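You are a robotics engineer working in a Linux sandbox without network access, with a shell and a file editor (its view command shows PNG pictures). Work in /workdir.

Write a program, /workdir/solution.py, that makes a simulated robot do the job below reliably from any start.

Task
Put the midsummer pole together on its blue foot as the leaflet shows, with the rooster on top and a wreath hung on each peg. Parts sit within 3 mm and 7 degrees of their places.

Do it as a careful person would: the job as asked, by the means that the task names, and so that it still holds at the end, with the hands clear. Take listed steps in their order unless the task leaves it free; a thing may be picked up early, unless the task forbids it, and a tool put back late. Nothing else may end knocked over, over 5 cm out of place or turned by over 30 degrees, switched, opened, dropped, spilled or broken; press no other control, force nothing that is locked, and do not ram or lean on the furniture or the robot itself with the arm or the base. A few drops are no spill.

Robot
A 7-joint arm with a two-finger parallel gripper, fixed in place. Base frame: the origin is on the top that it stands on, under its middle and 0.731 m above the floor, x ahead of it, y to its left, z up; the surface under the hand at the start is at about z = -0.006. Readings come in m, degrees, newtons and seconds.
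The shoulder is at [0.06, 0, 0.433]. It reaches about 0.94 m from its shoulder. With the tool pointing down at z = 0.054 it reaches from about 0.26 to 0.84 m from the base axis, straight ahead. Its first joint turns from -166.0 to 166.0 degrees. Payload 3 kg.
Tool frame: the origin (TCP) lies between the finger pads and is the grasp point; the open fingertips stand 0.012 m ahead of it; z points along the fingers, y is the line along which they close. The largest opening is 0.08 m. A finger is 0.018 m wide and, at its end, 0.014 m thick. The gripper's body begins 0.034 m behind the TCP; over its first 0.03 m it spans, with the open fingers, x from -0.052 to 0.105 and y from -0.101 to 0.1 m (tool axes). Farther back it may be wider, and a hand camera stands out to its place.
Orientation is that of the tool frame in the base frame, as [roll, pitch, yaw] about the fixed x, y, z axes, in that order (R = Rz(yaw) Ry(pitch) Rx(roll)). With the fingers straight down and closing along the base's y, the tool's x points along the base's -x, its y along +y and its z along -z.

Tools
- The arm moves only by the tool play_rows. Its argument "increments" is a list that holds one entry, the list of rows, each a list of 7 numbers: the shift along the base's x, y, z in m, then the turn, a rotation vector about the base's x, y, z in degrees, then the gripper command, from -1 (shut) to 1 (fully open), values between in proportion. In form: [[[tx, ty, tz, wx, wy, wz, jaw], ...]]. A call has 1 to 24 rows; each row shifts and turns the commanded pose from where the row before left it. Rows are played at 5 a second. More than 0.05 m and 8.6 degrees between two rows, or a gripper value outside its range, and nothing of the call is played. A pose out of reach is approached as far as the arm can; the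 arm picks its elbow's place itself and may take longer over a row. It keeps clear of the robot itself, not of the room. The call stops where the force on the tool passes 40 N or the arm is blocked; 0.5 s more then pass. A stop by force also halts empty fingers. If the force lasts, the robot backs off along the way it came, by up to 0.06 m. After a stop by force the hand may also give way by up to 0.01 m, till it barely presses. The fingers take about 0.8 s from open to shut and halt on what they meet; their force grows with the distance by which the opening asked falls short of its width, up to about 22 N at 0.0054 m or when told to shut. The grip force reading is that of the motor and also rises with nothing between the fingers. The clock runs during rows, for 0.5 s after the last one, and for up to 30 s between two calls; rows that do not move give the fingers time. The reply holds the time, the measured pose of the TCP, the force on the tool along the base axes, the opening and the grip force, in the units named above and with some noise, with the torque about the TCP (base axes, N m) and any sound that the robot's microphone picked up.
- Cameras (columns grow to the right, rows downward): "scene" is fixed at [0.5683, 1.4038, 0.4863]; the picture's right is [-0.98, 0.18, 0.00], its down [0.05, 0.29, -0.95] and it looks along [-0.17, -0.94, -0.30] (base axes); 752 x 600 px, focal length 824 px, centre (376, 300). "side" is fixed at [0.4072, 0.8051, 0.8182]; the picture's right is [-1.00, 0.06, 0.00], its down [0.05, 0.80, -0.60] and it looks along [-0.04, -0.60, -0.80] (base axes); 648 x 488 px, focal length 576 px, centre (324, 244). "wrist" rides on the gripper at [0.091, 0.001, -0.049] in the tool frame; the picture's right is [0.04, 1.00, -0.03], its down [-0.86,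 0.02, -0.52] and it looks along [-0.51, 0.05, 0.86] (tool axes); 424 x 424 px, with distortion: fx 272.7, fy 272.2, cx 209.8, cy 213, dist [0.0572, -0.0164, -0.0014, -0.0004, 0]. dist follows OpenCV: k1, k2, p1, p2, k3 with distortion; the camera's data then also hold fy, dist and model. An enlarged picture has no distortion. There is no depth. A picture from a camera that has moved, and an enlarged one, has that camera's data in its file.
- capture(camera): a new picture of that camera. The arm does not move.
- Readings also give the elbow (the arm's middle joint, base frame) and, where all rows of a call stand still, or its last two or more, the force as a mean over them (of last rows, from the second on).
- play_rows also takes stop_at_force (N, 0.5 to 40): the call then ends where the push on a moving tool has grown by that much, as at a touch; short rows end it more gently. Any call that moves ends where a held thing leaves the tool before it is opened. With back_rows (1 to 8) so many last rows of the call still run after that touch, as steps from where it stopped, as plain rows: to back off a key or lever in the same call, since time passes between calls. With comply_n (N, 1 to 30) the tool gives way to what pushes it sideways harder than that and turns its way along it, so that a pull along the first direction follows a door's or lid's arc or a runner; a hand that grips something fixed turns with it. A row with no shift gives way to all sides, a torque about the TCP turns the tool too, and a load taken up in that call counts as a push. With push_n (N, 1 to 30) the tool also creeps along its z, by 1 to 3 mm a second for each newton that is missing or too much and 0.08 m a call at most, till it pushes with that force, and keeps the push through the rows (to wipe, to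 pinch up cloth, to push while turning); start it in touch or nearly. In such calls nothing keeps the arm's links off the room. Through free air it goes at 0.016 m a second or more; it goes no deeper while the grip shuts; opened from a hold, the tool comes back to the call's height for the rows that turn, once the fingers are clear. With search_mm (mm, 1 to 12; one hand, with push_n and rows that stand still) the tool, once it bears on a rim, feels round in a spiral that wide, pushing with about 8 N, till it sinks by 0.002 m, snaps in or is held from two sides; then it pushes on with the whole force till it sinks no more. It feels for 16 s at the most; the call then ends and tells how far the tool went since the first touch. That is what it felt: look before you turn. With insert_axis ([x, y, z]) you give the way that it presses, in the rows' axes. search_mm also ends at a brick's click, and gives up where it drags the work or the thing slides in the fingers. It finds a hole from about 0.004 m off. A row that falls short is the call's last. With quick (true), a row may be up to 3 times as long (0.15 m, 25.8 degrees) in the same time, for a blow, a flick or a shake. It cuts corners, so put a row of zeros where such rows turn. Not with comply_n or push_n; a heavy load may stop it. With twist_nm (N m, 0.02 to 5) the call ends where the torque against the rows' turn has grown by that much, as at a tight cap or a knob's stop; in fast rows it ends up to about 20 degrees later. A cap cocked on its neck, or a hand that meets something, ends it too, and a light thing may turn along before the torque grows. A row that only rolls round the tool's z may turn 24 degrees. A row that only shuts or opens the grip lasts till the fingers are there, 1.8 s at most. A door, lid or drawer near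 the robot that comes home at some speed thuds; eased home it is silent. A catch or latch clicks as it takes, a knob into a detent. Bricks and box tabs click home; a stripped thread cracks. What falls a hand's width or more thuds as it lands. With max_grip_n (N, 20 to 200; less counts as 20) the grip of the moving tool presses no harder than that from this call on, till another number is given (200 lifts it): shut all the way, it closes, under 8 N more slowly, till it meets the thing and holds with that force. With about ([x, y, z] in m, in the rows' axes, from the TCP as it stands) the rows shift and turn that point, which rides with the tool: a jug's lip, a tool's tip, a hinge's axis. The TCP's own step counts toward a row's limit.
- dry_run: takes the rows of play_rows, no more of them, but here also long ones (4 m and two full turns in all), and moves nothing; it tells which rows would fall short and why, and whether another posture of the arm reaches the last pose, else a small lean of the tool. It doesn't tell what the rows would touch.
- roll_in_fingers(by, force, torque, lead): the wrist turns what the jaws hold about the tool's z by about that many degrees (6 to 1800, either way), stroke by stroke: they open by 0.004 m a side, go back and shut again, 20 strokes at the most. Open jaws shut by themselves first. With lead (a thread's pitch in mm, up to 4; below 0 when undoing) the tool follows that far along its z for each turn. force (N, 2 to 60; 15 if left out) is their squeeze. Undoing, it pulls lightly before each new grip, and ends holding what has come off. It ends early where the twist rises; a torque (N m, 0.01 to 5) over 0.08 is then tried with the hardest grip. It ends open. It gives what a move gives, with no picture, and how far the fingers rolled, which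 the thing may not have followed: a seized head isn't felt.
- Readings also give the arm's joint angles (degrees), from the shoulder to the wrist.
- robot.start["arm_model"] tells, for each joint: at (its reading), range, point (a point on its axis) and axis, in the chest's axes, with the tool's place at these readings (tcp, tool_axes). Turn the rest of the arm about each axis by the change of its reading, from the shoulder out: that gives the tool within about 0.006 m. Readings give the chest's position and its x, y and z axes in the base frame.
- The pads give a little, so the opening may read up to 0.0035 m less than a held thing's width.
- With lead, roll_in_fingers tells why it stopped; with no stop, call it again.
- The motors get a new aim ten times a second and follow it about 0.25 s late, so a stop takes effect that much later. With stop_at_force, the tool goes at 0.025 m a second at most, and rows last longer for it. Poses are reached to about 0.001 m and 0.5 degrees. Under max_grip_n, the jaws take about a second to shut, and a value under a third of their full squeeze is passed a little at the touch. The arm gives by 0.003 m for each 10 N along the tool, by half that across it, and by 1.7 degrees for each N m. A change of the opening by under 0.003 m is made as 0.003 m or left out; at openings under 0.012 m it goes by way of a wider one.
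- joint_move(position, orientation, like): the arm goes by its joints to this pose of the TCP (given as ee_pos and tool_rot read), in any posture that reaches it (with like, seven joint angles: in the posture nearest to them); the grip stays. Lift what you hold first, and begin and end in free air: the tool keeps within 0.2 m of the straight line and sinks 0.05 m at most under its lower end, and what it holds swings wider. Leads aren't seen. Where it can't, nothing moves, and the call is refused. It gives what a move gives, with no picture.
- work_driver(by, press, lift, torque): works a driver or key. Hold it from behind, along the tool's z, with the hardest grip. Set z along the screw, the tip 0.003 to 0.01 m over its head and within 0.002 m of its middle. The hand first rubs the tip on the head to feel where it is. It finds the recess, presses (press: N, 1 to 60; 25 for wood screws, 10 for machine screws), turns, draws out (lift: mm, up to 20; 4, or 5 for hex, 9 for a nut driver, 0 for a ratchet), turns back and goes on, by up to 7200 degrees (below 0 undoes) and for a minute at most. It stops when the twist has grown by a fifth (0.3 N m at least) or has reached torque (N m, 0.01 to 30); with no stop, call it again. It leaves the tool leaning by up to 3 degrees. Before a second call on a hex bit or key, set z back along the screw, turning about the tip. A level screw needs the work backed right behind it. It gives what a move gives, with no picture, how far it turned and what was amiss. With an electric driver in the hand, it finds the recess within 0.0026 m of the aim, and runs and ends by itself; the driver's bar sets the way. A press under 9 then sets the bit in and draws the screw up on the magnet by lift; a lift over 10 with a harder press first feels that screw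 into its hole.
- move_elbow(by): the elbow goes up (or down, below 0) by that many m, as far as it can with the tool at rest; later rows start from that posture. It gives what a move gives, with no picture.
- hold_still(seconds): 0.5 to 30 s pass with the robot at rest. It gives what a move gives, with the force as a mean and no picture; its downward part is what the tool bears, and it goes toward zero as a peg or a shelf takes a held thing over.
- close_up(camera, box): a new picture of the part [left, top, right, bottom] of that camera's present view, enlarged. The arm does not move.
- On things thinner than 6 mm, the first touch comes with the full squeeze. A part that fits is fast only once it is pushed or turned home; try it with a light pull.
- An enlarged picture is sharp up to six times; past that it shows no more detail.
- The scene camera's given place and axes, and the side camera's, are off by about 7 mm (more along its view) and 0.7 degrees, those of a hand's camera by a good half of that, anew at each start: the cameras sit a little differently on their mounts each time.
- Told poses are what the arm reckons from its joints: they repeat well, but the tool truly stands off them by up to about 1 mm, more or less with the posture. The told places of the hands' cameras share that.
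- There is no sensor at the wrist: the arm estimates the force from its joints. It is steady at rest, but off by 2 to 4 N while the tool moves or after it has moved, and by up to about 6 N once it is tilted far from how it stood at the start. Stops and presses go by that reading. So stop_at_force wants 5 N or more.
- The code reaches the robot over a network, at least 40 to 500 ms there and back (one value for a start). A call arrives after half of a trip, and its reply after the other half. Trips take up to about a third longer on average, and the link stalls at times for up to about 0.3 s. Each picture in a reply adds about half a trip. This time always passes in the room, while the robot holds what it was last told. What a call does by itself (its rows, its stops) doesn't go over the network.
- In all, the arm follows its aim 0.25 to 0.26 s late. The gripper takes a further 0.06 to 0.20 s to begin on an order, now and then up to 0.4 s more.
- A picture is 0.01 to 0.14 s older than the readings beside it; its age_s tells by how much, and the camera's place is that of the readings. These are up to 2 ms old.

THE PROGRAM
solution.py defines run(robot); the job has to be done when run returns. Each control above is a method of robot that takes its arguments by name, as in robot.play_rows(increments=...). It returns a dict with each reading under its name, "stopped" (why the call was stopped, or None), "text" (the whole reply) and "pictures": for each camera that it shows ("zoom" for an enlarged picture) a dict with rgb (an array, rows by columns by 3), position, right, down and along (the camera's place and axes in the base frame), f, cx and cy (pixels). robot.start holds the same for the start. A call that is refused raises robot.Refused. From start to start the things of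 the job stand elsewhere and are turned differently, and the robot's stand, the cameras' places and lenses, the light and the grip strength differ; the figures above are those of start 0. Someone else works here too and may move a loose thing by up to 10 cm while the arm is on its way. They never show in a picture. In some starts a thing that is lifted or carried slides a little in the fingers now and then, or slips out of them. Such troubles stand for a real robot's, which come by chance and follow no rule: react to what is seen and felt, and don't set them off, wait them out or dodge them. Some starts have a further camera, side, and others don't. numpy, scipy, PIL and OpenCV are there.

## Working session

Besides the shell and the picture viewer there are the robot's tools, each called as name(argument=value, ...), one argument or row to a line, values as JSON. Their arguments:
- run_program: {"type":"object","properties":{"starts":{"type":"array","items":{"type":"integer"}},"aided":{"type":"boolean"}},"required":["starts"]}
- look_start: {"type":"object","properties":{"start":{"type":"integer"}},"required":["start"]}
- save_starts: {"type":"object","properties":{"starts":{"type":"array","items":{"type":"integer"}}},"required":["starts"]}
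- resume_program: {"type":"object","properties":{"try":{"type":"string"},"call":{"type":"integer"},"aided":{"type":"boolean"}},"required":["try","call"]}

Start 0 reads:
clock: 0.0
ee_pos: [0.5119, 0.1087, 0.3099]
tool_rot: [-180.0, -0.1, 180.0]
force: [-0.1, 0.0, 0.0]
torque: [-0.01, 0.01, -0.01]
width: 0.0799
finger_force: 0.1
joint angles: [12.4, -3.5, 1.1, 142.6, 0.1, 40.9, 13.4]
elbow: [0.1209, 0.0149, 0.753]
chest position: [-0.0, 0.0, 0.4329]
chest axes: [[1.0, 0.0, 0.0], [0.0, 1.0, 0.0], [0.0, 0.0, 1.0]]
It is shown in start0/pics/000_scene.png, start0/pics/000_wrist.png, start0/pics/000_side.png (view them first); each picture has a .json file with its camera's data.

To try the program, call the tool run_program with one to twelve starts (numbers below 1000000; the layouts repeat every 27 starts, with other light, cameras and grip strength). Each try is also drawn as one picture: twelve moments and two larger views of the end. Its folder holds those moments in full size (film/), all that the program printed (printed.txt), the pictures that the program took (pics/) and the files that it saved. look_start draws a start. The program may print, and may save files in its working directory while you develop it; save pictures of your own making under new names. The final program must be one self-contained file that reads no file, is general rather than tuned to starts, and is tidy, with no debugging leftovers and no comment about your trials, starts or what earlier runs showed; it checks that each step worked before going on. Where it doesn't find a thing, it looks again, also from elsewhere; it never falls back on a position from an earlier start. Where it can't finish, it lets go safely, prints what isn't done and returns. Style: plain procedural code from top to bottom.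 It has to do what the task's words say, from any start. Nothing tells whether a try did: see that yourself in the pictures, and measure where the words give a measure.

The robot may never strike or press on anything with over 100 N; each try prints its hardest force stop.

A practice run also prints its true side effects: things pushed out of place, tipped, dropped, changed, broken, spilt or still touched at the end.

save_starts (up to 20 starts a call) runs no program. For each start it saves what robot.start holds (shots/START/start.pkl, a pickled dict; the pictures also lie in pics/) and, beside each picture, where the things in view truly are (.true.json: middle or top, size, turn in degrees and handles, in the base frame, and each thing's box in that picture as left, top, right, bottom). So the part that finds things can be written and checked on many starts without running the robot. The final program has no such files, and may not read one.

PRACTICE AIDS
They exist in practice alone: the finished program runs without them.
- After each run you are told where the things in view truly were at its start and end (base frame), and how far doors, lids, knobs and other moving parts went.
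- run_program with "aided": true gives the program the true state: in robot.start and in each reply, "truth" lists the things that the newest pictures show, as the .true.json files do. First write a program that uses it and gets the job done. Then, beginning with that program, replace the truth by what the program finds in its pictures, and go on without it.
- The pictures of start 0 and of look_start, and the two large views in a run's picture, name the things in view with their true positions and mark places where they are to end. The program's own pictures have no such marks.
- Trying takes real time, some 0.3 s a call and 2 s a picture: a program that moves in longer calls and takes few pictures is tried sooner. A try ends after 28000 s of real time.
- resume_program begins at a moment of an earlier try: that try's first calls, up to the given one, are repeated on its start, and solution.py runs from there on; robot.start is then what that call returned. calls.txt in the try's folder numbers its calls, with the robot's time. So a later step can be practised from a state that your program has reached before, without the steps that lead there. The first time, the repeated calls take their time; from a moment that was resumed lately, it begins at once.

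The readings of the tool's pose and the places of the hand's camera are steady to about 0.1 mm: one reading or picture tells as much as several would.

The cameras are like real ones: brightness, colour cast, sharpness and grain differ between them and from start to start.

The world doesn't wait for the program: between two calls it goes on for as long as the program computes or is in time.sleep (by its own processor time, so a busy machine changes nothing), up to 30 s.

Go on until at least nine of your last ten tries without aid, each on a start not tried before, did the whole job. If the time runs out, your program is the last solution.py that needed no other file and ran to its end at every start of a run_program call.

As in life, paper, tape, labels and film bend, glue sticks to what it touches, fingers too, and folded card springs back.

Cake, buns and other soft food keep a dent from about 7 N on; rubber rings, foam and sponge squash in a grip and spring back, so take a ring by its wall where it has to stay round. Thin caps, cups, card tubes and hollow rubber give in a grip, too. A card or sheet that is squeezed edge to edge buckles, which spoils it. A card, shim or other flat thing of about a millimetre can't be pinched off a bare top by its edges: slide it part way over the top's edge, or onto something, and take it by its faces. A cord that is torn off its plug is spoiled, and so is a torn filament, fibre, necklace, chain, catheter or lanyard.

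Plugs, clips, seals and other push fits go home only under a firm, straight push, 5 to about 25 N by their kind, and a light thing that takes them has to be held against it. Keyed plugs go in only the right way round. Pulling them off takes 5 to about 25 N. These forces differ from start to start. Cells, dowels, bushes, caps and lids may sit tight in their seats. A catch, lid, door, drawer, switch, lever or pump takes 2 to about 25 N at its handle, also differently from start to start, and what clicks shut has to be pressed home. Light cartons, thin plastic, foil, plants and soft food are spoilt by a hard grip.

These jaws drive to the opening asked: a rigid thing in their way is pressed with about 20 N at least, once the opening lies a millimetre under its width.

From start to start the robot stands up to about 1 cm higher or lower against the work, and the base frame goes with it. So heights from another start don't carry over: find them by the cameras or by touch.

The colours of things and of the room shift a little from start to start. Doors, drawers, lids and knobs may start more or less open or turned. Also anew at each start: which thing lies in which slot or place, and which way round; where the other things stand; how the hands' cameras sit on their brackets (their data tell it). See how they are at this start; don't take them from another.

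```bash
cd /workdir && ls -laR . | head -50 && cat start0/pics/*.json; nproc; free -g; python3 -c "import cv2, numpy, scipy; print(cv2.__version__, numpy.__version__, scipy.__version__)"
```

```text
.:
total 16
drwxr-xr-x  4 agent agent 4096 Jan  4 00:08 .
drwxr-xr-x 22 root  root  4096 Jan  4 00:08 ..
drwxr-xr-x  2 agent agent 4096 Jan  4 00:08 pics
drwxr-xr-x  3 agent agent 4096 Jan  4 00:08 start0

./pics:
total 8
drwxr-xr-x 2 agent agent 4096 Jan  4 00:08 .
drwxr-xr-x 4 agent agent 4096 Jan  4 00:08 ..

./start0:
total 12
drwxr-xr-x 3 agent agent 4096 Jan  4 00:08 .
drwxr-xr-x 4 agent agent 4096 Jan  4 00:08 ..
drwxr-xr-x 2 agent agent 4096 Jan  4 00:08 pics

./start0/pics:
total 1544
drwxr-xr-x 2 agent agent   4096 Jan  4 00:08 .
drwxr-xr-x 3 agent agent   4096 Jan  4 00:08 ..
-rw-r--r-- 1 agent agent    197 Jan  1  1970 000_scene.json
-rw-r--r-- 1 agent agent 699894 Jan  1  1970 000_scene.png
-rw-r--r-- 1 agent agent    195 Jan  1  1970 000_side.json
-rw-r--r-- 1 agent agent 545325 Jan  1  1970 000_side.png
-rw-r--r-- 1 agent agent    278 Jan  1  1970 000_wrist.json
-rw-r--r-- 1 agent agent 310598 Jan  1  1970 000_wrist.png
{"position": [0.5683, 1.4038, 0.4863], "right": [-0.9842, 0.1768, 0.0], "down": [0.0529, 0.2943, -0.9542], "along": [-0.1687, -0.9392, -0.299], "f": 824.2, "cx": 376.0, "cy": 300.0, "age_s": 0.018}{"position": [0.4072, 0.8051, 0.8182], "right": [-0.9981, 0.0619, 0.0], "down": [0.0495, 0.7984, -0.6001], "along": [-0.0371, -0.5989, -0.8], "f": 575.7, "cx": 324.0, "cy": 244.0, "age_s": 0.032}{"position": [0.4211, 0.1093, 0.3594], "right": [-0.0422, 0.9986, 0.0297], "down": [0.8576, 0.0209, 0.5139], "along": [0.5126, 0.0472, -0.8573], "f": 272.7, "cx": 209.8, "cy": 213.0, "fy": 272.2, "dist": [0.0572, -0.0164, -0.0014, -0.0004, 0], "model": "radial",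 "age_s": 0.028}2
               total        used        free      shared  buff/cache   available
Mem:               3           0           3           0           0           3
Swap:              0           0           0
4.12.0 2.3.5 1.16.1
```

View /workdir/start0/pics/000_scene.png

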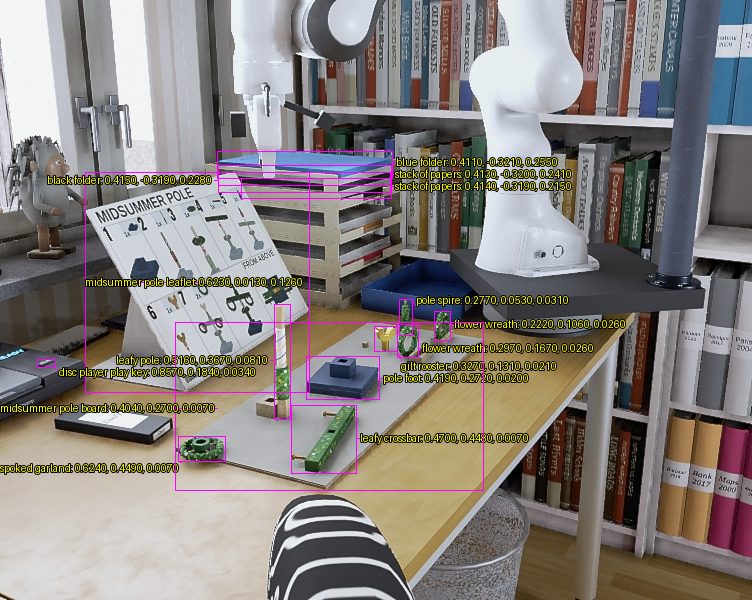

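View /workdir/start0/pics/000_wrist.png

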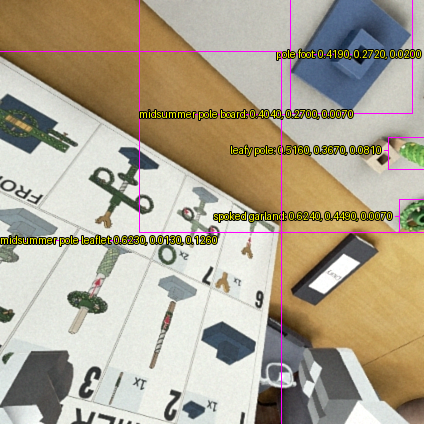

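View /workdir/start0/pics/000_side.png

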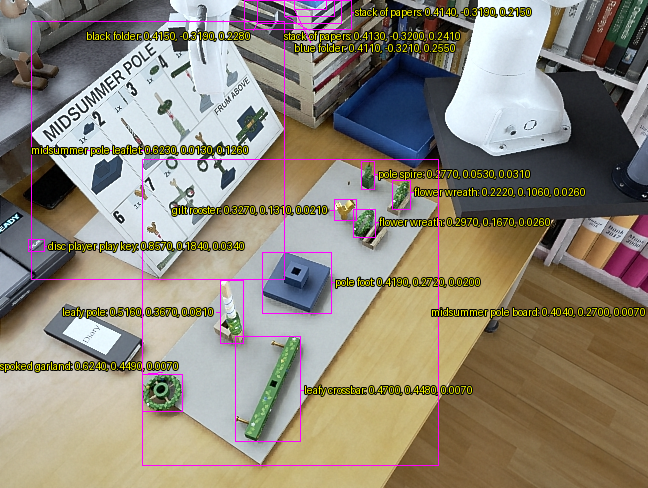

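save_starts(
  starts=[0,1,2,3,4,5,6,7,8,9,10,11,12,13],
)

```text
shots/0: start.pkl, pics/000_scene.true.json, pics/000_wrist.true.json, pics/000_side.true.json
shots/1: start.pkl, pics/000_scene.true.json, pics/000_wrist.true.json, pics/000_side.true.json
shots/2: start.pkl, pics/000_scene.true.json, pics/000_wrist.true.json, pics/000_side.true.json
shots/3: start.pkl, pics/000_scene.true.json, pics/000_wrist.true.json, pics/000_side.true.json
shots/4: start.pkl, pics/000_scene.true.json, pics/000_wrist.true.json, pics/000_side.true.json
shots/5: start.pkl, pics/000_scene.true.json, pics/000_wrist.true.json, pics/000_side.true.json
shots/6: start.pkl, pics/000_scene.true.json, pics/000_wrist.true.json, pics/000_side.true.json
shots/7: start.pkl, pics/000_scene.true.json, pics/000_wrist.true.json, pics/000_side.true.json
shots/8: start.pkl, pics/000_scene.true.json, pics/000_wrist.true.json, pics/000_side.true.json
shots/9: start.pkl, pics/000_scene.true.json, pics/000_wrist.true.json, pics/000_side.true.json
shots/10: start.pkl, pics/000_scene.true.json, pics/000_wrist.true.json, pics/000_side.true.json
shots/11: start.pkl, pics/000_scene.true.json, pics/000_wrist.true.json, pics/000_side.true.json
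shots/12: start.pkl, pics/000_scene.true.json, pics/000_wrist.true.json, pics/000_side.true.json
shots/13: start.pkl, pics/000_scene.true.json, pics/000_wrist.true.json, pics/000_side.true.json
```

```bash
cd /workdir && ls -R shots | head -40
```

```text
shots:
0
1
10
11
12
13
2
3
4
5
6
7
8
9

shots/0:
pics
start.pkl

shots/0/pics:
000_scene.json
000_scene.png
000_scene.true.json
000_side.json
000_side.png
000_side.true.json
000_wrist.json
000_wrist.png
000_wrist.true.json

shots/1:
pics
start.pkl

shots/1/pics:
000_scene.json
000_scene.png
000_scene.true.json
000_side.json
```

save_starts(
  starts=[14,15,16,17,18,19,20,21,22,23,24,25,26],
)

```text
shots/14: start.pkl, pics/000_scene.true.json, pics/000_wrist.true.json, pics/000_side.true.json
shots/15: start.pkl, pics/000_scene.true.json, pics/000_wrist.true.json, pics/000_side.true.json
shots/16: start.pkl, pics/000_scene.true.json, pics/000_wrist.true.json, pics/000_side.true.json
shots/17: start.pkl, pics/000_scene.true.json, pics/000_wrist.true.json, pics/000_side.true.json
shots/18: start.pkl, pics/000_scene.true.json, pics/000_wrist.true.json, pics/000_side.true.json
shots/19: start.pkl, pics/000_scene.true.json, pics/000_wrist.true.json, pics/000_side.true.json
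shots/20: start.pkl, pics/000_scene.true.json, pics/000_wrist.true.json, pics/000_side.true.json
shots/21: start.pkl, pics/000_scene.true.json, pics/000_wrist.true.json, pics/000_side.true.json
shots/22: start.pkl, pics/000_scene.true.json, pics/000_wrist.true.json, pics/000_side.true.json
shots/23: start.pkl, pics/000_scene.true.json, pics/000_wrist.true.json, pics/000_side.true.json
shots/24: start.pkl, pics/000_scene.true.json, pics/000_wrist.true.json, pics/000_side.true.json
shots/25: start.pkl, pics/000_scene.true.json, pics/000_wrist.true.json, pics/000_side.true.json
shots/26: start.pkl, pics/000_scene.true.json, pics/000_wrist.true.json, pics/000_side.true.json
```

```bash
cd /workdir && cat shots/0/pics/000_scene.true.json; echo; python3 -c "
import pickle
d=pickle.load(open('shots/0/start.pkl','rb'))
for k,v in d.items():
    if k!='pictures': print(k, v)
for k,v in d['pictures'].items(): print(k, {a:(b if a!='rgb' else b.shape) for a,b in v.items()})
"
```

```text
{"time_s": 0.0, "things": [{"name": "pole foot", "centre": [0.419, 0.272, 0.02], "size": [0.086, 0.086, 0.04], "yaw": -117.0, "tilt": 0, "foot_top_z": [0.0, 0.04], "box": [306, 356, 379, 399]}, {"name": "leafy pole", "centre": [0.516, 0.367, 0.081], "size": [0.018, 0.018, 0.163], "yaw": -114.0, "tilt": 0, "foot_top_z": [0.0, 0.163], "box": [274, 304, 290, 419]}, {"name": "spoked garland", "centre": [0.624, 0.449, 0.007], "size": [0.057, 0.054, 0.014], "yaw": -147.0, "tilt": 0, "foot_top_z": [0.0, 0.014], "box": [178, 436, 225, 461]}, {"name": "leafy crossbar", "centre": [0.47, 0.448, 0.007], "size": [0.164, 0.04, 0.015], "yaw": 66.0, "tilt": 0, "foot_top_z": [0.0, 0.015], "box": [291, 405, 356, 473]}, {"name": "pole spire", "centre": [0.277, 0.053, 0.031], "size": [0.018, 0.018, 0.063], "yaw": -40.0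, "tilt": 0, "foot_top_z": [0.0, 0.063], "box": [399, 299, 412, 335]}, {"name": "gilt rooster", "centre": [0.327, 0.131, 0.021], "size": [0.039, 0.012, 0.042], "yaw": 17.0, "tilt": 0, "foot_top_z": [0.0, 0.042], "box": [374, 326, 397, 351]}, {"name": "flower wreath", "centre": [0.297, 0.167, 0.026], "size": [0.053, 0.053, 0.009], "yaw": 46.0, "tilt": 90, "foot_top_z": [0.0, 0.052], "box": [397, 324, 418, 357]}, {"name": "flower wreath", "centre": [0.222, 0.106, 0.026], "size": [0.053, 0.053, 0.009], "yaw": 54.0, "tilt": 90, "foot_top_z": [0.0, 0.052], "box": [434, 311, 450, 340]}, {"name": "midsummer pole leaflet", "centre": [0.623, 0.013, 0.126], "size": [0.42, 0.193, 0.265], "yaw": -122.0, "tilt": 0, "foot_top_z": [-0.006, 0.259], "box": [85, 172, 309, 392]}, {"name": "midsummer pole board", "centre": [0.404, 0.27, 0.007], "size": [0.56, 0.22, 0.026], "yaw": -126.0, "tilt": 0, "foot_top_z": [-0.006, 0.02], "box": [175, 322, 483, 490]}, {"name": "stack of papers", "centre": [0.413, -0.32, 0.241], "size": [0.21, 0.297, 0.013], "yaw": -130.0, "tilt": 0, "foot_top_z": [0.235, 0.248], "box": [218, 165, 391, 185]}, {"name": "blue folder", "centre": [0.411, -0.321, 0.255], "size": [0.21, 0.297, 0.013], "yaw": -129.0, "tilt": 0, "foot_top_z": [0.248, 0.261], "box": [217, 151, 392, 178]}, {"name": "black folder", "centre": [0.415, -0.319, 0.228], "size": [0.21, 0.297, 0.013], "yaw": -130.0, "tilt": 0, "foot_top_z": [0.222, 0.235], "box": [218, 172, 390, 192]}, {"name": "disc player play key", "centre": [0.857, 0.184, 0.034], "handles": [[0.857, 0.184, 0.036]], "moves": "slides", "axis": [0.0, 0.0, -1.0], "now": -0.0, "shut_open": [0.0, 0.002], "box": [37, 359, 55, 367]}, {"name": "stack of papers", "centre": [0.414, -0.319, 0.215], "size": [0.21, 0.297, 0.013], "yaw": -131.0, "tilt":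 0, "foot_top_z": [0.209, 0.222], "box": [241, 178, 391, 198]}]}
stopped None
text clock: 0.0
ee_pos: [0.5119, 0.1087, 0.3099]
tool_rot: [-180.0, -0.1, 180.0]
force: [-0.1, 0.0, 0.0]
torque: [-0.01, 0.01, -0.01]
width: 0.0799
finger_force: 0.1
joint angles: [12.4, -3.5, 1.1, 142.6, 0.1, 40.9, 13.4]
elbow: [0.1209, 0.0149, 0.753]
chest position: [-0.0, 0.0, 0.4329]
chest axes: [[1.0, 0.0, 0.0], [0.0, 1.0, 0.0], [0.0, 0.0, 1.0]]
clock 0.0
ee_pos [0.5119, 0.1087, 0.3099]
tool_rot [-180.0, -0.1, 180.0]
force [-0.1, 0.0, 0.0]
torque [-0.01, 0.01, -0.01]
width 0.0799
finger_force 0.1
joint angles [12.4, -3.5, 1.1, 142.6, 0.1, 40.9, 13.4]
elbow [0.1209, 0.0149, 0.753]
chest position [-0.0, 0.0, 0.4329]
chest axes [[1.0, 0.0, 0.0], [0.0, 1.0, 0.0], [0.0, 0.0, 1.0]]
arm_model {'at': [12.39, -3.47, 1.13, 142.6, 0.13, 40.92, 13.41], 'range': [[-164.0, 164.0], [-99.0, 99.0], [-164.0, 164.0], [6.0, 174.0], [-164.0, 164.0], [-33.0, 179.0], [-209.0, 119.0]], 'point': [[0.06, 0.0, 0.0], [0.06, 0.0, 0.0], [0.0413, -0.0041, 0.3155], [0.1214, 0.0151, 0.3205], [0.4264, 0.0882, 0.0841], [0.4264, 0.0882, 0.0841], [0.5119, 0.1086, -0.023]], 'axis': [[0.0, 0.0, 1.0], [-0.2146, 0.9767, 0.0], [-0.0592, -0.013, 0.9982], [-0.2338, 0.9723, -0.0012], [0.6365, 0.1521, -0.7562], [-0.2321, 0.9727, 0.0003], [-0.0009, 0.0001, -1.0]], 'slides': [False, False, False, False, False, False, False], 'tcp': [0.5118, 0.1086, -0.123], 'tool_axes': [[-1.0, -0.0001, 0.0009], [-0.0001, 1.0, 0.0001], [-0.0009, 0.0001, -1.0]]}
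scene {'position': array([0.5683, 1.4038, 0.4863]), 'right': array([-0.9842,  0.1768,  0.    ]), 'down': array([ 0.0529,  0.2943, -0.9542]), 'along': array([-0.1687, -0.9392, -0.299 ]), 'f': 824.2, 'cx': 376.0, 'cy': 300.0, 'age_s': 0.018, 'rgb': (600, 752, 3)}
wrist {'position': array([0.4211, 0.1093, 0.3594]), 'right': array([-0.0422,  0.9986,  0.0297]), 'down': array([0.8576, 0.0209, 0.5139]), 'along': array([ 0.5126,  0.0472, -0.8573]), 'f': 272.7, 'cx': 209.8, 'cy': 213.0, 'fy': 272.2, 'dist': array([ 0.0572, -0.0164, -0.0014, -0.0004,  0.    ]), 'model': 'radial', 'age_s': 0.028, 'rgb': (424, 424, 3)}
side {'position': array([0.4072, 0.8051, 0.8182]), 'right': array([-0.9981,  0.0619,  0.    ]), 'down': array([ 0.0495,  0.7984, -0.6001]), 'along': array([-0.0371, -0.5989, -0.8   ]), 'f': 575.7, 'cx': 324.0, 'cy': 244.0, 'age_s': 0.032, 'rgb': (488, 648, 3)}
```

```bash
cd /workdir && cat > /tmp/tab.py <<'E'
import json,pickle,numpy as np,glob
names=["pole foot","leafy pole","spoked garland","leafy crossbar","pole spire","gilt rooster","flower wreath","midsummer pole leaflet","midsummer pole board"]
for s in range(27):
    d=pickle.load(open(f'shots/{s}/start.pkl','rb'))
    th={}
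    for f in glob.glob(f'shots/{s}/pics/*.true.json'):
        for t in json.load(open(f))['things']:
            th[(t['name'],tuple(t['centre']))]=t
    print('==',s,d['ee_pos'],d['tool_rot'],list(d['pictures']),d['pictures']['scene']['position'],d['pictures']['scene']['f'],d['pictures']['scene']['rgb'].shape,d['pictures']['wrist']['rgb'].shape,d['pictures']['wrist']['f'])
    for k,t in sorted(th.items()):
        if 'size' in t and ('pole' in k[0] or k[0] in names or 'garl' in k[0] or 'leafy' in k[0]): print('   ',t['name'],t['centre'],t['size'],t['yaw'],t['tilt'],t['foot_top_z'])
    print('    others',sorted(set(k[0] for k in th if k[0] not in names)))
E
python3 /tmp/tab.py | head -170
```

```text
== 0 [0.5119, 0.1087, 0.3099] [-180.0, -0.1, 180.0] ['scene', 'wrist', 'side'] [0.5683 1.4038 0.4863] 824.2 (600, 752, 3) (424, 424, 3) 272.7
    flower wreath [0.222, 0.106, 0.026] [0.053, 0.053, 0.009] 54.0 90 [0.0, 0.052]
    flower wreath [0.297, 0.167, 0.026] [0.053, 0.053, 0.009] 46.0 90 [0.0, 0.052]
    gilt rooster [0.327, 0.131, 0.021] [0.039, 0.012, 0.042] 17.0 0 [0.0, 0.042]
    leafy crossbar [0.47, 0.448, 0.007] [0.164, 0.04, 0.015] 66.0 0 [0.0, 0.015]
    leafy pole [0.516, 0.367, 0.081] [0.018, 0.018, 0.163] -114.0 0 [0.0, 0.163]
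    midsummer pole board [0.404, 0.27, 0.007] [0.56, 0.22, 0.026] -126.0 0 [-0.006, 0.02]
    midsummer pole leaflet [0.623, 0.013, 0.126] [0.42, 0.193, 0.265] -122.0 0 [-0.006, 0.259]
    pole foot [0.419, 0.272, 0.02] [0.086, 0.086, 0.04] -117.0 0 [0.0, 0.04]
    pole spire [0.277, 0.053, 0.031] [0.018, 0.018, 0.063] -40.0 0 [0.0, 0.063]
    spoked garland [0.624, 0.449, 0.007] [0.057, 0.054, 0.014] -147.0 0 [0.0, 0.014]
    others ['black folder', 'blue folder', 'disc player play key', 'stack of papers']
== 1 [0.2919, -0.3128, 0.3162] [180.0, 0.0, -179.9] ['scene', 'wrist', 'side'] [ 0.6373 -0.9864  0.4932] 712.7 (600, 752, 3) (424, 424, 3) 300.4
    flower wreath [0.455, -0.411, 0.028] [0.053, 0.053, 0.009] 126.0 90 [0.002, 0.054]
    flower wreath [0.517, -0.481, 0.028] [0.053, 0.053, 0.009] 124.0 90 [0.002, 0.054]
    gilt rooster [0.645, -0.376, 0.023] [0.039, 0.012, 0.042] -76.0 0 [0.002, 0.044]
    leafy crossbar [0.226, -0.171, 0.009] [0.164, 0.04, 0.015] 137.0 0 [0.002, 0.017]
    leafy pole [0.363, -0.134, 0.083] [0.018, 0.018, 0.163] -118.0 0 [0.002, 0.165]
    midsummer pole board [0.406, -0.253, 0.009] [0.56, 0.22, 0.026] -48.0 0 [-0.004, 0.022]
    pole foot [0.422, -0.24, 0.022] [0.086, 0.086, 0.04] -78.0 0 [0.002, 0.042]
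    pole spire [0.538, -0.378, 0.033] [0.018, 0.018, 0.063] 150.0 0 [0.002, 0.065]
    spoked garland [0.293, 0.014, 0.009] [0.057, 0.054, 0.014] -62.0 0 [0.002, 0.016]
    others []
== 2 [0.5102, 0.105, 0.3517] [-180.0, 0.1, 180.0] ['scene', 'wrist', 'side'] [-0.0952 -0.4497  0.4905] 820.6 (600, 752, 3) (424, 424, 3) 310.2
    flower wreath [0.606, 0.031, 0.027] [0.053, 0.053, 0.009] 161.0 90 [0.001, 0.053]
    flower wreath [0.703, 0.033, 0.027] [0.053, 0.053, 0.009] 171.0 90 [0.001, 0.053]
    gilt rooster [0.629, 0.199, 0.022] [0.039, 0.012, 0.042] -10.0 0 [0.001, 0.043]
    leafy crossbar [0.281, 0.045, 0.008] [0.164, 0.04, 0.015] -178.0 0 [0.001, 0.016]
    leafy pole [0.33, 0.176, 0.082] [0.018, 0.018, 0.163] 82.0 0 [0.001, 0.164]
    midsummer pole board [0.468, 0.116, 0.008] [0.56, 0.22, 0.026] -2.0 0 [-0.005, 0.021]
    pole foot [0.459, 0.092, 0.021] [0.086, 0.086, 0.04] -172.0 0 [0.001, 0.041]
    pole spire [0.709, 0.138, 0.032] [0.018, 0.018, 0.063] 106.0 0 [0.001, 0.064]
    spoked garland [0.556, 0.151, 0.008] [0.057, 0.054, 0.014] -146.0 0 [0.001, 0.015]
    others []
== 3 [0.3873, -0.2924, 0.2506] [180.0, 0.0, 179.9] ['scene', 'wrist', 'side'] [-0.4443 -1.0124  0.3383] 780.5 (600, 752, 3) (424, 424, 3) 299.9
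    flower wreath [0.043, -0.693, 0.024] [0.053, 0.053, 0.009] -94.0 90 [-0.002, 0.05]
    flower wreath [0.048, -0.601, 0.024] [0.053, 0.053, 0.009] 87.0 90 [-0.002, 0.05]
    gilt rooster [0.089, -0.671, 0.019] [0.039, 0.012, 0.042] -135.0 0 [-0.002, 0.04]
    leafy crossbar [0.063, -0.26, 0.005] [0.164, 0.04, 0.015] 92.0 0 [-0.002, 0.013]
    leafy pole [0.179, -0.297, 0.079] [0.018, 0.018, 0.163] 169.0 0 [-0.002, 0.161]
    midsummer pole leaflet [0.448, -0.518, 0.124] [0.42, 0.193, 0.265] -96.0 0 [-0.008, 0.257]
    pole foot [0.082, -0.399, 0.018] [0.086, 0.086, 0.04] 103.0 0 [-0.002, 0.038]
    pole spire [0.159, -0.738, 0.029] [0.018, 0.018, 0.063] -6.0 0 [-0.002, 0.061]
    spoked garland [0.225, -0.209, 0.005] [0.057, 0.054, 0.014] -120.0 0 [-0.002, 0.012]
    others ['disc player', 'disc player lid', 'disc player play key', 'folded glasses', 'mobile phone', 'pocket diary', 'tall troll figure']
== 4 [0.0699, -0.5423, 0.2467] [-180.0, 0.0, 179.9] ['scene', 'wrist', 'side'] [-0.3461 -1.0923  0.4999] 787.7 (600, 752, 3) (424, 424, 3) 271.4
    flower wreath [0.006, -0.606, 0.022] [0.053, 0.053, 0.009] 85.0 90 [-0.004, 0.049]
    flower wreath [0.017, -0.692, 0.022] [0.053, 0.053, 0.009] 89.0 90 [-0.004, 0.049]
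    gilt rooster [0.14, -0.677, 0.017] [0.039, 0.012, 0.042] 82.0 0 [-0.004, 0.038]
    leafy crossbar [0.031, -0.273, 0.004] [0.164, 0.04, 0.015] -71.0 0 [-0.004, 0.011]
    leafy pole [0.138, -0.329, 0.078] [0.018, 0.018, 0.163] -90.0 0 [-0.004, 0.159]
    midsummer pole board [0.07, -0.463, 0.003] [0.56, 0.22, 0.026] -95.0 0 [-0.01, 0.016]
    midsummer pole leaflet [0.387, -0.537, 0.123] [0.42, 0.193, 0.265] -93.0 0 [-0.01, 0.255]
    pole foot [0.045, -0.454, 0.016] [0.086, 0.086, 0.04] -110.0 0 [-0.004, 0.036]
    pole spire [0.077, -0.727, 0.028] [0.018, 0.018, 0.063] 128.0 0 [-0.004, 0.059]
    spoked garland [0.173, -0.233, 0.003] [0.057, 0.054, 0.014] -171.0 0 [-0.004, 0.01]
    others []
== 5 [0.4479, 0.0286, 0.3113] [180.0, -0.1, 179.9] ['scene', 'wrist', 'side'] [ 1.0019 -0.4085  0.4374] 824.2 (600, 752, 3) (424, 424, 3) 255.1
    flower wreath [0.572, 0.1, 0.024] [0.053, 0.053, 0.009] -178.0 90 [-0.002, 0.05]
    flower wreath [0.664, 0.103, 0.024] [0.053, 0.053, 0.009] -178.0 90 [-0.002, 0.05]
    gilt rooster [0.602, 0.248, 0.019] [0.039, 0.012, 0.042] 72.0 0 [-0.002, 0.04]
    leafy crossbar [0.235, 0.062, 0.005] [0.164, 0.04, 0.015] 10.0 0 [-0.002, 0.013]
    leafy pole [0.28, 0.194, 0.079] [0.018, 0.018, 0.163] -178.0 0 [-0.002, 0.161]
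    midsummer pole board [0.422, 0.144, 0.005] [0.56, 0.22, 0.026] 2.0 0 [-0.008, 0.018]
    pole foot [0.454, 0.129, 0.018] [0.086, 0.086, 0.04] -75.0 0 [-0.002, 0.038]
    pole spire [0.685, 0.25, 0.029] [0.018, 0.018, 0.063] 116.0 0 [-0.002, 0.061]
    spoked garland [0.332, 0.195, 0.005] [0.057, 0.054, 0.014] -30.0 0 [-0.002, 0.012]
    others []
== 6 [0.4916, 0.2682, 0.2546] [180.0, 0.0, 180.0] ['scene', 'wrist', 'side'] [0.4173 0.9465 0.3648] 721.9 (600, 752, 3) (424, 424, 3) 337.2
    flower wreath [0.2, 0.017, 0.023] [0.053, 0.053, 0.009] 41.0 90 [-0.003, 0.049]
    flower wreath [0.27, 0.077, 0.023] [0.053, 0.053, 0.009] 41.0 90 [-0.003, 0.049]
    gilt rooster [0.231, -0.091, 0.012] [0.039, 0.012, 0.042] -179.0 0 [-0.009, 0.033]
    leafy crossbar [0.519, 0.305, 0.004] [0.164, 0.04, 0.015] 21.0 0 [-0.003, 0.012]
    leafy pole [0.579, 0.196, 0.078] [0.018, 0.018, 0.163] 124.0 0 [-0.003, 0.16]
    midsummer pole board [0.415, 0.135, 0.004] [0.56, 0.22, 0.026] -139.0 0 [-0.009, 0.017]
    pole foot [0.378, 0.144, 0.017] [0.086, 0.086, 0.04] 124.0 0 [-0.003, 0.037]
    pole spire [0.283, 0.001, 0.028] [0.018, 0.018, 0.063] -17.0 0 [-0.003, 0.06]
    spoked garland [0.68, 0.234, 0.004] [0.057, 0.054, 0.014] -178.0 0 [-0.003, 0.011]
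    others ['pocket diary']
== 7 [0.5595, -0.012, 0.2523] [-180.0, 0.0, -180.0] ['scene', 'wrist', 'side'] [ 0.437  -1.0283  0.348 ] 824.2 (600, 752, 3) (424, 424, 3) 303.9
    flower wreath [0.454, -0.371, 0.031] [0.053, 0.053, 0.009] 133.0 90 [0.004, 0.057]
    flower wreath [0.508, -0.456, 0.031] [0.053, 0.053, 0.009] 134.0 90 [0.004, 0.057]
    gilt rooster [0.502, -0.3, 0.025] [0.039, 0.012, 0.042] 22.0 0 [0.004, 0.046]
    leafy crossbar [0.224, -0.111, 0.012] [0.164, 0.04, 0.015] 162.0 0 [0.004, 0.019]
    leafy pole [0.318, -0.108, 0.086] [0.018, 0.018, 0.163] 146.0 0 [0.004, 0.167]
    midsummer pole board [0.391, -0.229, 0.011] [0.56, 0.22, 0.026] -47.0 0 [-0.002, 0.024]
    midsummer pole leaflet [0.68, -0.026, 0.131] [0.42, 0.193, 0.265] -45.0 0 [-0.002, 0.264]
    pole foot [0.388, -0.218, 0.024] [0.086, 0.086, 0.04] -63.0 0 [0.004, 0.044]
    pole spire [0.519, -0.358, 0.036] [0.018, 0.018, 0.063] 30.0 0 [0.004, 0.067]
    spoked garland [0.287, 0.005, 0.011] [0.057, 0.054, 0.014] 160.0 0 [0.004, 0.018]
    others ['disc player', 'disc player lid', 'folded glasses', 'pocket diary', 'shaggy troll figure', 'sponge']
== 8 [0.5422, 0.0159, 0.2682] [-180.0, 0.0, -179.9] ['scene', 'wrist', 'side'] [0.7315 0.9329 0.3917] 791.2 (600, 752, 3) (424, 424, 3) 289.3
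    flower wreath [0.217, 0.099, 0.026] [0.053, 0.053, 0.009] 49.0 90 [0.0, 0.053]
    flower wreath [0.284, 0.133, 0.026] [0.053, 0.053, 0.009] -136.0 90 [0.0, 0.053]
    gilt rooster [0.279, 0.044, 0.021] [0.039, 0.012, 0.042] -159.0 0 [0.0, 0.042]
    leafy crossbar [0.534, 0.352, 0.008] [0.164, 0.04, 0.015] -156.0 0 [0.0, 0.015]
    leafy pole [0.568, 0.248, 0.082] [0.018, 0.018, 0.163] 42.0 0 [0.0, 0.163]
    midsummer pole board [0.427, 0.195, 0.007] [0.56, 0.22, 0.026] -138.0 0 [-0.006, 0.02]
    midsummer pole leaflet [0.586, -0.093, 0.127] [0.42, 0.193, 0.265] -143.0 0 [-0.006, 0.26]
    pole foot [0.41, 0.223, 0.02] [0.086, 0.086, 0.04] 85.0 0 [0.0, 0.04]
    pole spire [0.287, -0.055, 0.032] [0.018, 0.018, 0.063] 162.0 0 [0.0, 0.063]
    spoked garland [0.674, 0.32, 0.007] [0.057, 0.054, 0.014] 59.0 0 [0.0, 0.014]
    others ['black folder', 'disc player play key', 'ink pad', 'mobile phone', 'pocket diary', 'stack of papers']
== 9 [0.3197, 0.3385, 0.2848] [-180.0, 0.0, -180.0] ['scene', 'wrist', 'side'] [0.9129 1.3036 0.422 ] 824.2 (600, 752, 3) (424, 424, 3) 278.8
    flower wreath [0.241, 0.095, 0.023] [0.053, 0.053, 0.009] 47.0 90 [-0.003, 0.049]
    flower wreath [0.308, 0.173, 0.023] [0.053, 0.053, 0.009] 49.0 90 [-0.003, 0.049]
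    gilt rooster [0.27, 0.025, 0.018] [0.039, 0.012, 0.042] 84.0 0 [-0.003, 0.039]
    leafy crossbar [0.506, 0.426, 0.004] [0.164, 0.04, 0.015] 35.0 0 [-0.003, 0.012]
    leafy pole [0.576, 0.33, 0.078] [0.018, 0.018, 0.163] 48.0 0 [-0.003, 0.16]
    midsummer pole board [0.421, 0.25, 0.004] [0.56, 0.22, 0.026] -132.0 0 [-0.009, 0.017]
    pole foot [0.42, 0.273, 0.017] [0.086, 0.086, 0.04] 116.0 0 [-0.003, 0.037]
    pole spire [0.312, 0.007, 0.028] [0.018, 0.018, 0.063] 160.0 0 [-0.003, 0.06]
    spoked garland [0.699, 0.385, 0.002] [0.057, 0.054, 0.014] -150.0 10 [-0.011, 0.015]
    others []
== 10 [0.4674, 0.1307, 0.3167] [-180.0, 0.1, -180.0] ['scene', 'wrist', 'side'] [ 0.4805 -1.0086  0.3391] 824.2 (600, 752, 3) (424, 424, 3) 299.6
    flower wreath [0.537, -0.338, 0.028] [0.053, 0.053, 0.009] 138.0 90 [0.002, 0.055]
    flower wreath [0.605, -0.4, 0.028] [0.053, 0.053, 0.009] 138.0 90 [0.002, 0.055]
    gilt rooster [0.676, -0.357, 0.023] [0.039, 0.012, 0.042] -178.0 0 [0.002, 0.044]
    leafy crossbar [0.285, -0.119, 0.01] [0.164, 0.04, 0.015] 123.0 0 [0.002, 0.017]
    leafy pole [0.382, -0.046, 0.084] [0.018, 0.018, 0.163] 129.0 0 [0.002, 0.165]
    midsummer pole leaflet [0.728, 0.04, 0.129] [0.42, 0.193, 0.265] -42.0 0 [-0.004, 0.261]
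    pole foot [0.477, -0.225, 0.022] [0.086, 0.086, 0.04] 122.0 0 [0.002, 0.042]
    pole spire [0.567, -0.192, 0.034] [0.018, 0.018, 0.063] 110.0 0 [0.002, 0.065]
    spoked garland [0.301, 0.027, 0.009] [0.057, 0.054, 0.014] -124.0 0 [0.002, 0.016]
    others ['disc player', 'disc player lid', 'disc player play key', 'folded glasses', 'pocket diary', 'radio aerial tip', 'tall troll figure']
== 11 [0.4452, -0.1435, 0.2549] [-180.0, 0.0, 180.0] ['scene', 'wrist', 'side'] [ 1.1247 -0.134   0.4929] 721.5 (600, 752, 3) (424, 424, 3) 268.8
    flower wreath [0.558, 0.098, 0.024] [0.053, 0.053, 0.009] 163.0 90 [-0.002, 0.051]
    flower wreath [0.64, 0.124, 0.024] [0.053, 0.053, 0.009] -179.0 90 [-0.002, 0.051]
    gilt rooster [0.629, 0.167, 0.019] [0.039, 0.012, 0.042] -73.0 0 [-0.002, 0.04]
    leafy crossbar [0.207, 0.132, 0.006] [0.164, 0.04, 0.015] 170.0 0 [-0.002, 0.013]
    leafy pole [0.258, 0.224, 0.08] [0.018, 0.018, 0.163] -95.0 0 [-0.002, 0.161]
    midsummer pole board [0.399, 0.171, 0.005] [0.56, 0.22, 0.026] 1.0 0 [-0.008, 0.018]
    pole foot [0.388, 0.153, 0.018] [0.086, 0.086, 0.04] 18.0 0 [-0.002, 0.038]
    pole spire [0.606, 0.247, 0.03] [0.018, 0.018, 0.063] -131.0 0 [-0.002, 0.061]
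    spoked garland [0.488, 0.238, 0.005] [0.057, 0.054, 0.014] -82.0 0 [-0.002, 0.012]
    others []
== 12 [0.5581, -0.0394, 0.2395] [180.0, -0.1, -179.8] ['scene', 'wrist', 'side'] [ 0.8182 -0.9191  0.3509] 739.0 (600, 752, 3) (424, 424, 3) 303.1
    flower wreath [0.509, -0.352, 0.023] [0.053, 0.053, 0.009] 137.0 90 [-0.004, 0.049]
    flower wreath [0.594, -0.4, 0.023] [0.053, 0.053, 0.009] 140.0 90 [-0.004, 0.049]
    gilt rooster [0.645, -0.261, 0.017] [0.039, 0.012, 0.042] 164.0 0 [-0.004, 0.038]
    leafy crossbar [0.264, -0.121, 0.004] [0.164, 0.04, 0.015] 147.0 0 [-0.004, 0.011]
    leafy pole [0.368, -0.077, 0.078] [0.018, 0.018, 0.163] 135.0 0 [-0.004, 0.159]
    midsummer pole board [0.441, -0.209, 0.003] [0.56, 0.22, 0.026] -40.0 0 [-0.01, 0.016]
    midsummer pole leaflet [0.683, 0.012, 0.123] [0.42, 0.193, 0.265] -38.0 0 [-0.01, 0.256]
    pole foot [0.459, -0.192, 0.016] [0.086, 0.086, 0.04] -45.0 0 [-0.004, 0.036]
    pole spire [0.569, -0.282, 0.028] [0.018, 0.018, 0.063] 33.0 0 [-0.004, 0.059]
    spoked garland [0.275, -0.031, 0.003] [0.057, 0.054, 0.014] -97.0 0 [-0.004, 0.01]
    others ['disc player', 'shaggy troll figure', 'sponge']
== 13 [0.5475, 0.0601, 0.2986] [-180.0, 0.0, 179.9] ['scene', 'wrist', 'side'] [ 0.4059 -0.9429  0.4177] 752.2 (600, 752, 3) (424, 424, 3) 328.7
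    flower wreath [0.479, -0.323, 0.03] [0.053, 0.053, 0.009] -35.0 90 [0.004, 0.056]
    flower wreath [0.531, -0.433, 0.03] [0.053, 0.053, 0.009] 126.0 90 [0.004, 0.056]
    gilt rooster [0.568, -0.319, 0.025] [0.039, 0.012, 0.042] -25.0 0 [0.004, 0.046]
    leafy crossbar [0.231, -0.114, 0.011] [0.164, 0.04, 0.015] -43.0 0 [0.004, 0.019]
    leafy pole [0.338, -0.076, 0.085] [0.018, 0.018, 0.163] 137.0 0 [0.004, 0.167]
    midsummer pole leaflet [0.667, -0.019, 0.13] [0.42, 0.193, 0.265] -47.0 0 [-0.002, 0.263]
    pole foot [0.341, -0.203, 0.024] [0.086, 0.086, 0.04] 39.0 0 [0.004, 0.044]
    pole spire [0.456, -0.156, 0.035] [0.018, 0.018, 0.063] -31.0 0 [0.004, 0.067]
    spoked garland [0.288, -0.004, 0.011] [0.057, 0.054, 0.014] 4.0 0 [0.004, 0.018]
    others ['disc player', 'disc player play key', 'folded glasses', 'mobile phone', 'pocket diary', 'shaggy troll figure', 'tall troll figure']
== 14 [0.4812, -0.2175, 0.276] [-180.0, 0.0, 179.9] ['scene', 'wrist', 'side'] [ 0.569  -0.9344  0.4723] 793.8 (600, 752, 3) (424, 424, 3) 312.1
    flower wreath [0.445, -0.342, 0.024] [0.053, 0.053, 0.009] 125.0 90 [-0.003, 0.05]
    flower wreath [0.494, -0.426, 0.024] [0.053, 0.053, 0.009] 132.0 90 [-0.003, 0.05]
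    gilt rooster [0.492, -0.239, 0.018] [0.039, 0.012, 0.042] 32.0 0 [-0.003, 0.039]
    leafy crossbar [0.204, -0.108, 0.005] [0.164, 0.04, 0.015] -47.0 0 [-0.003, 0.012]
    leafy pole [0.333, -0.056, 0.079] [0.018, 0.018, 0.163] -154.0 0 [-0.003, 0.16]
    midsummer pole board [0.37, -0.214, 0.004] [0.56, 0.22, 0.026] -48.0 0 [-0.009, 0.017]
    midsummer pole leaflet [0.664, -0.029, 0.124] [0.42, 0.193, 0.265] -50.0 0 [-0.009, 0.257]
    pole foot [0.38, -0.209, 0.017] [0.086, 0.086, 0.04] -67.0 0 [-0.003, 0.037]
    pole spire [0.594, -0.317, 0.029] [0.018, 0.018, 0.063] 8.0 0 [-0.003, 0.06]
    spoked garland [0.238, 0.028, 0.004] [0.057, 0.054, 0.014] 129.0 0 [-0.003, 0.011]Traceback (most recent call last):
  File "/tmp/tab.py", line 11, in <module>
    if 'size' in t and ('pole' in k[0] or k[0] in names or 'garl' in k[0] or 'leafy' in k[0]): print('   ',t['name'],t['centre'],t['size'],t['yaw'],t['tilt'],t['foot_top_z'])
                                                                                               ~~~~~^^^^^^^^^^^^^^^^^^^^^^^^^^^^^^^^^^^^^^^^^^^^^^^^^^^^^^^^^^^^^^^^^^^^^^^^^^
BrokenPipeError: [Errno 32] Broken pipe
```

```bash
cd /workdir && mkdir -p v && python3 -c "
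from PIL import Image
for cam,(w,h) in dict(scene=(500,400),side=(500,376),wrist=(400,400)).items():
  for g in range(3):
    M=Image.new('RGB',(w*3,h*3))
    for i in range(9):
        M.paste(Image.open(f'shots/{g*9+i}/pics/000_{cam}.png').resize((w,h),Image.LANCZOS),(i%3*w,i//3*h))
    M.save(f'v/m_{cam}{g}.jpg',quality=88)
"
```

```text
(no output)
```

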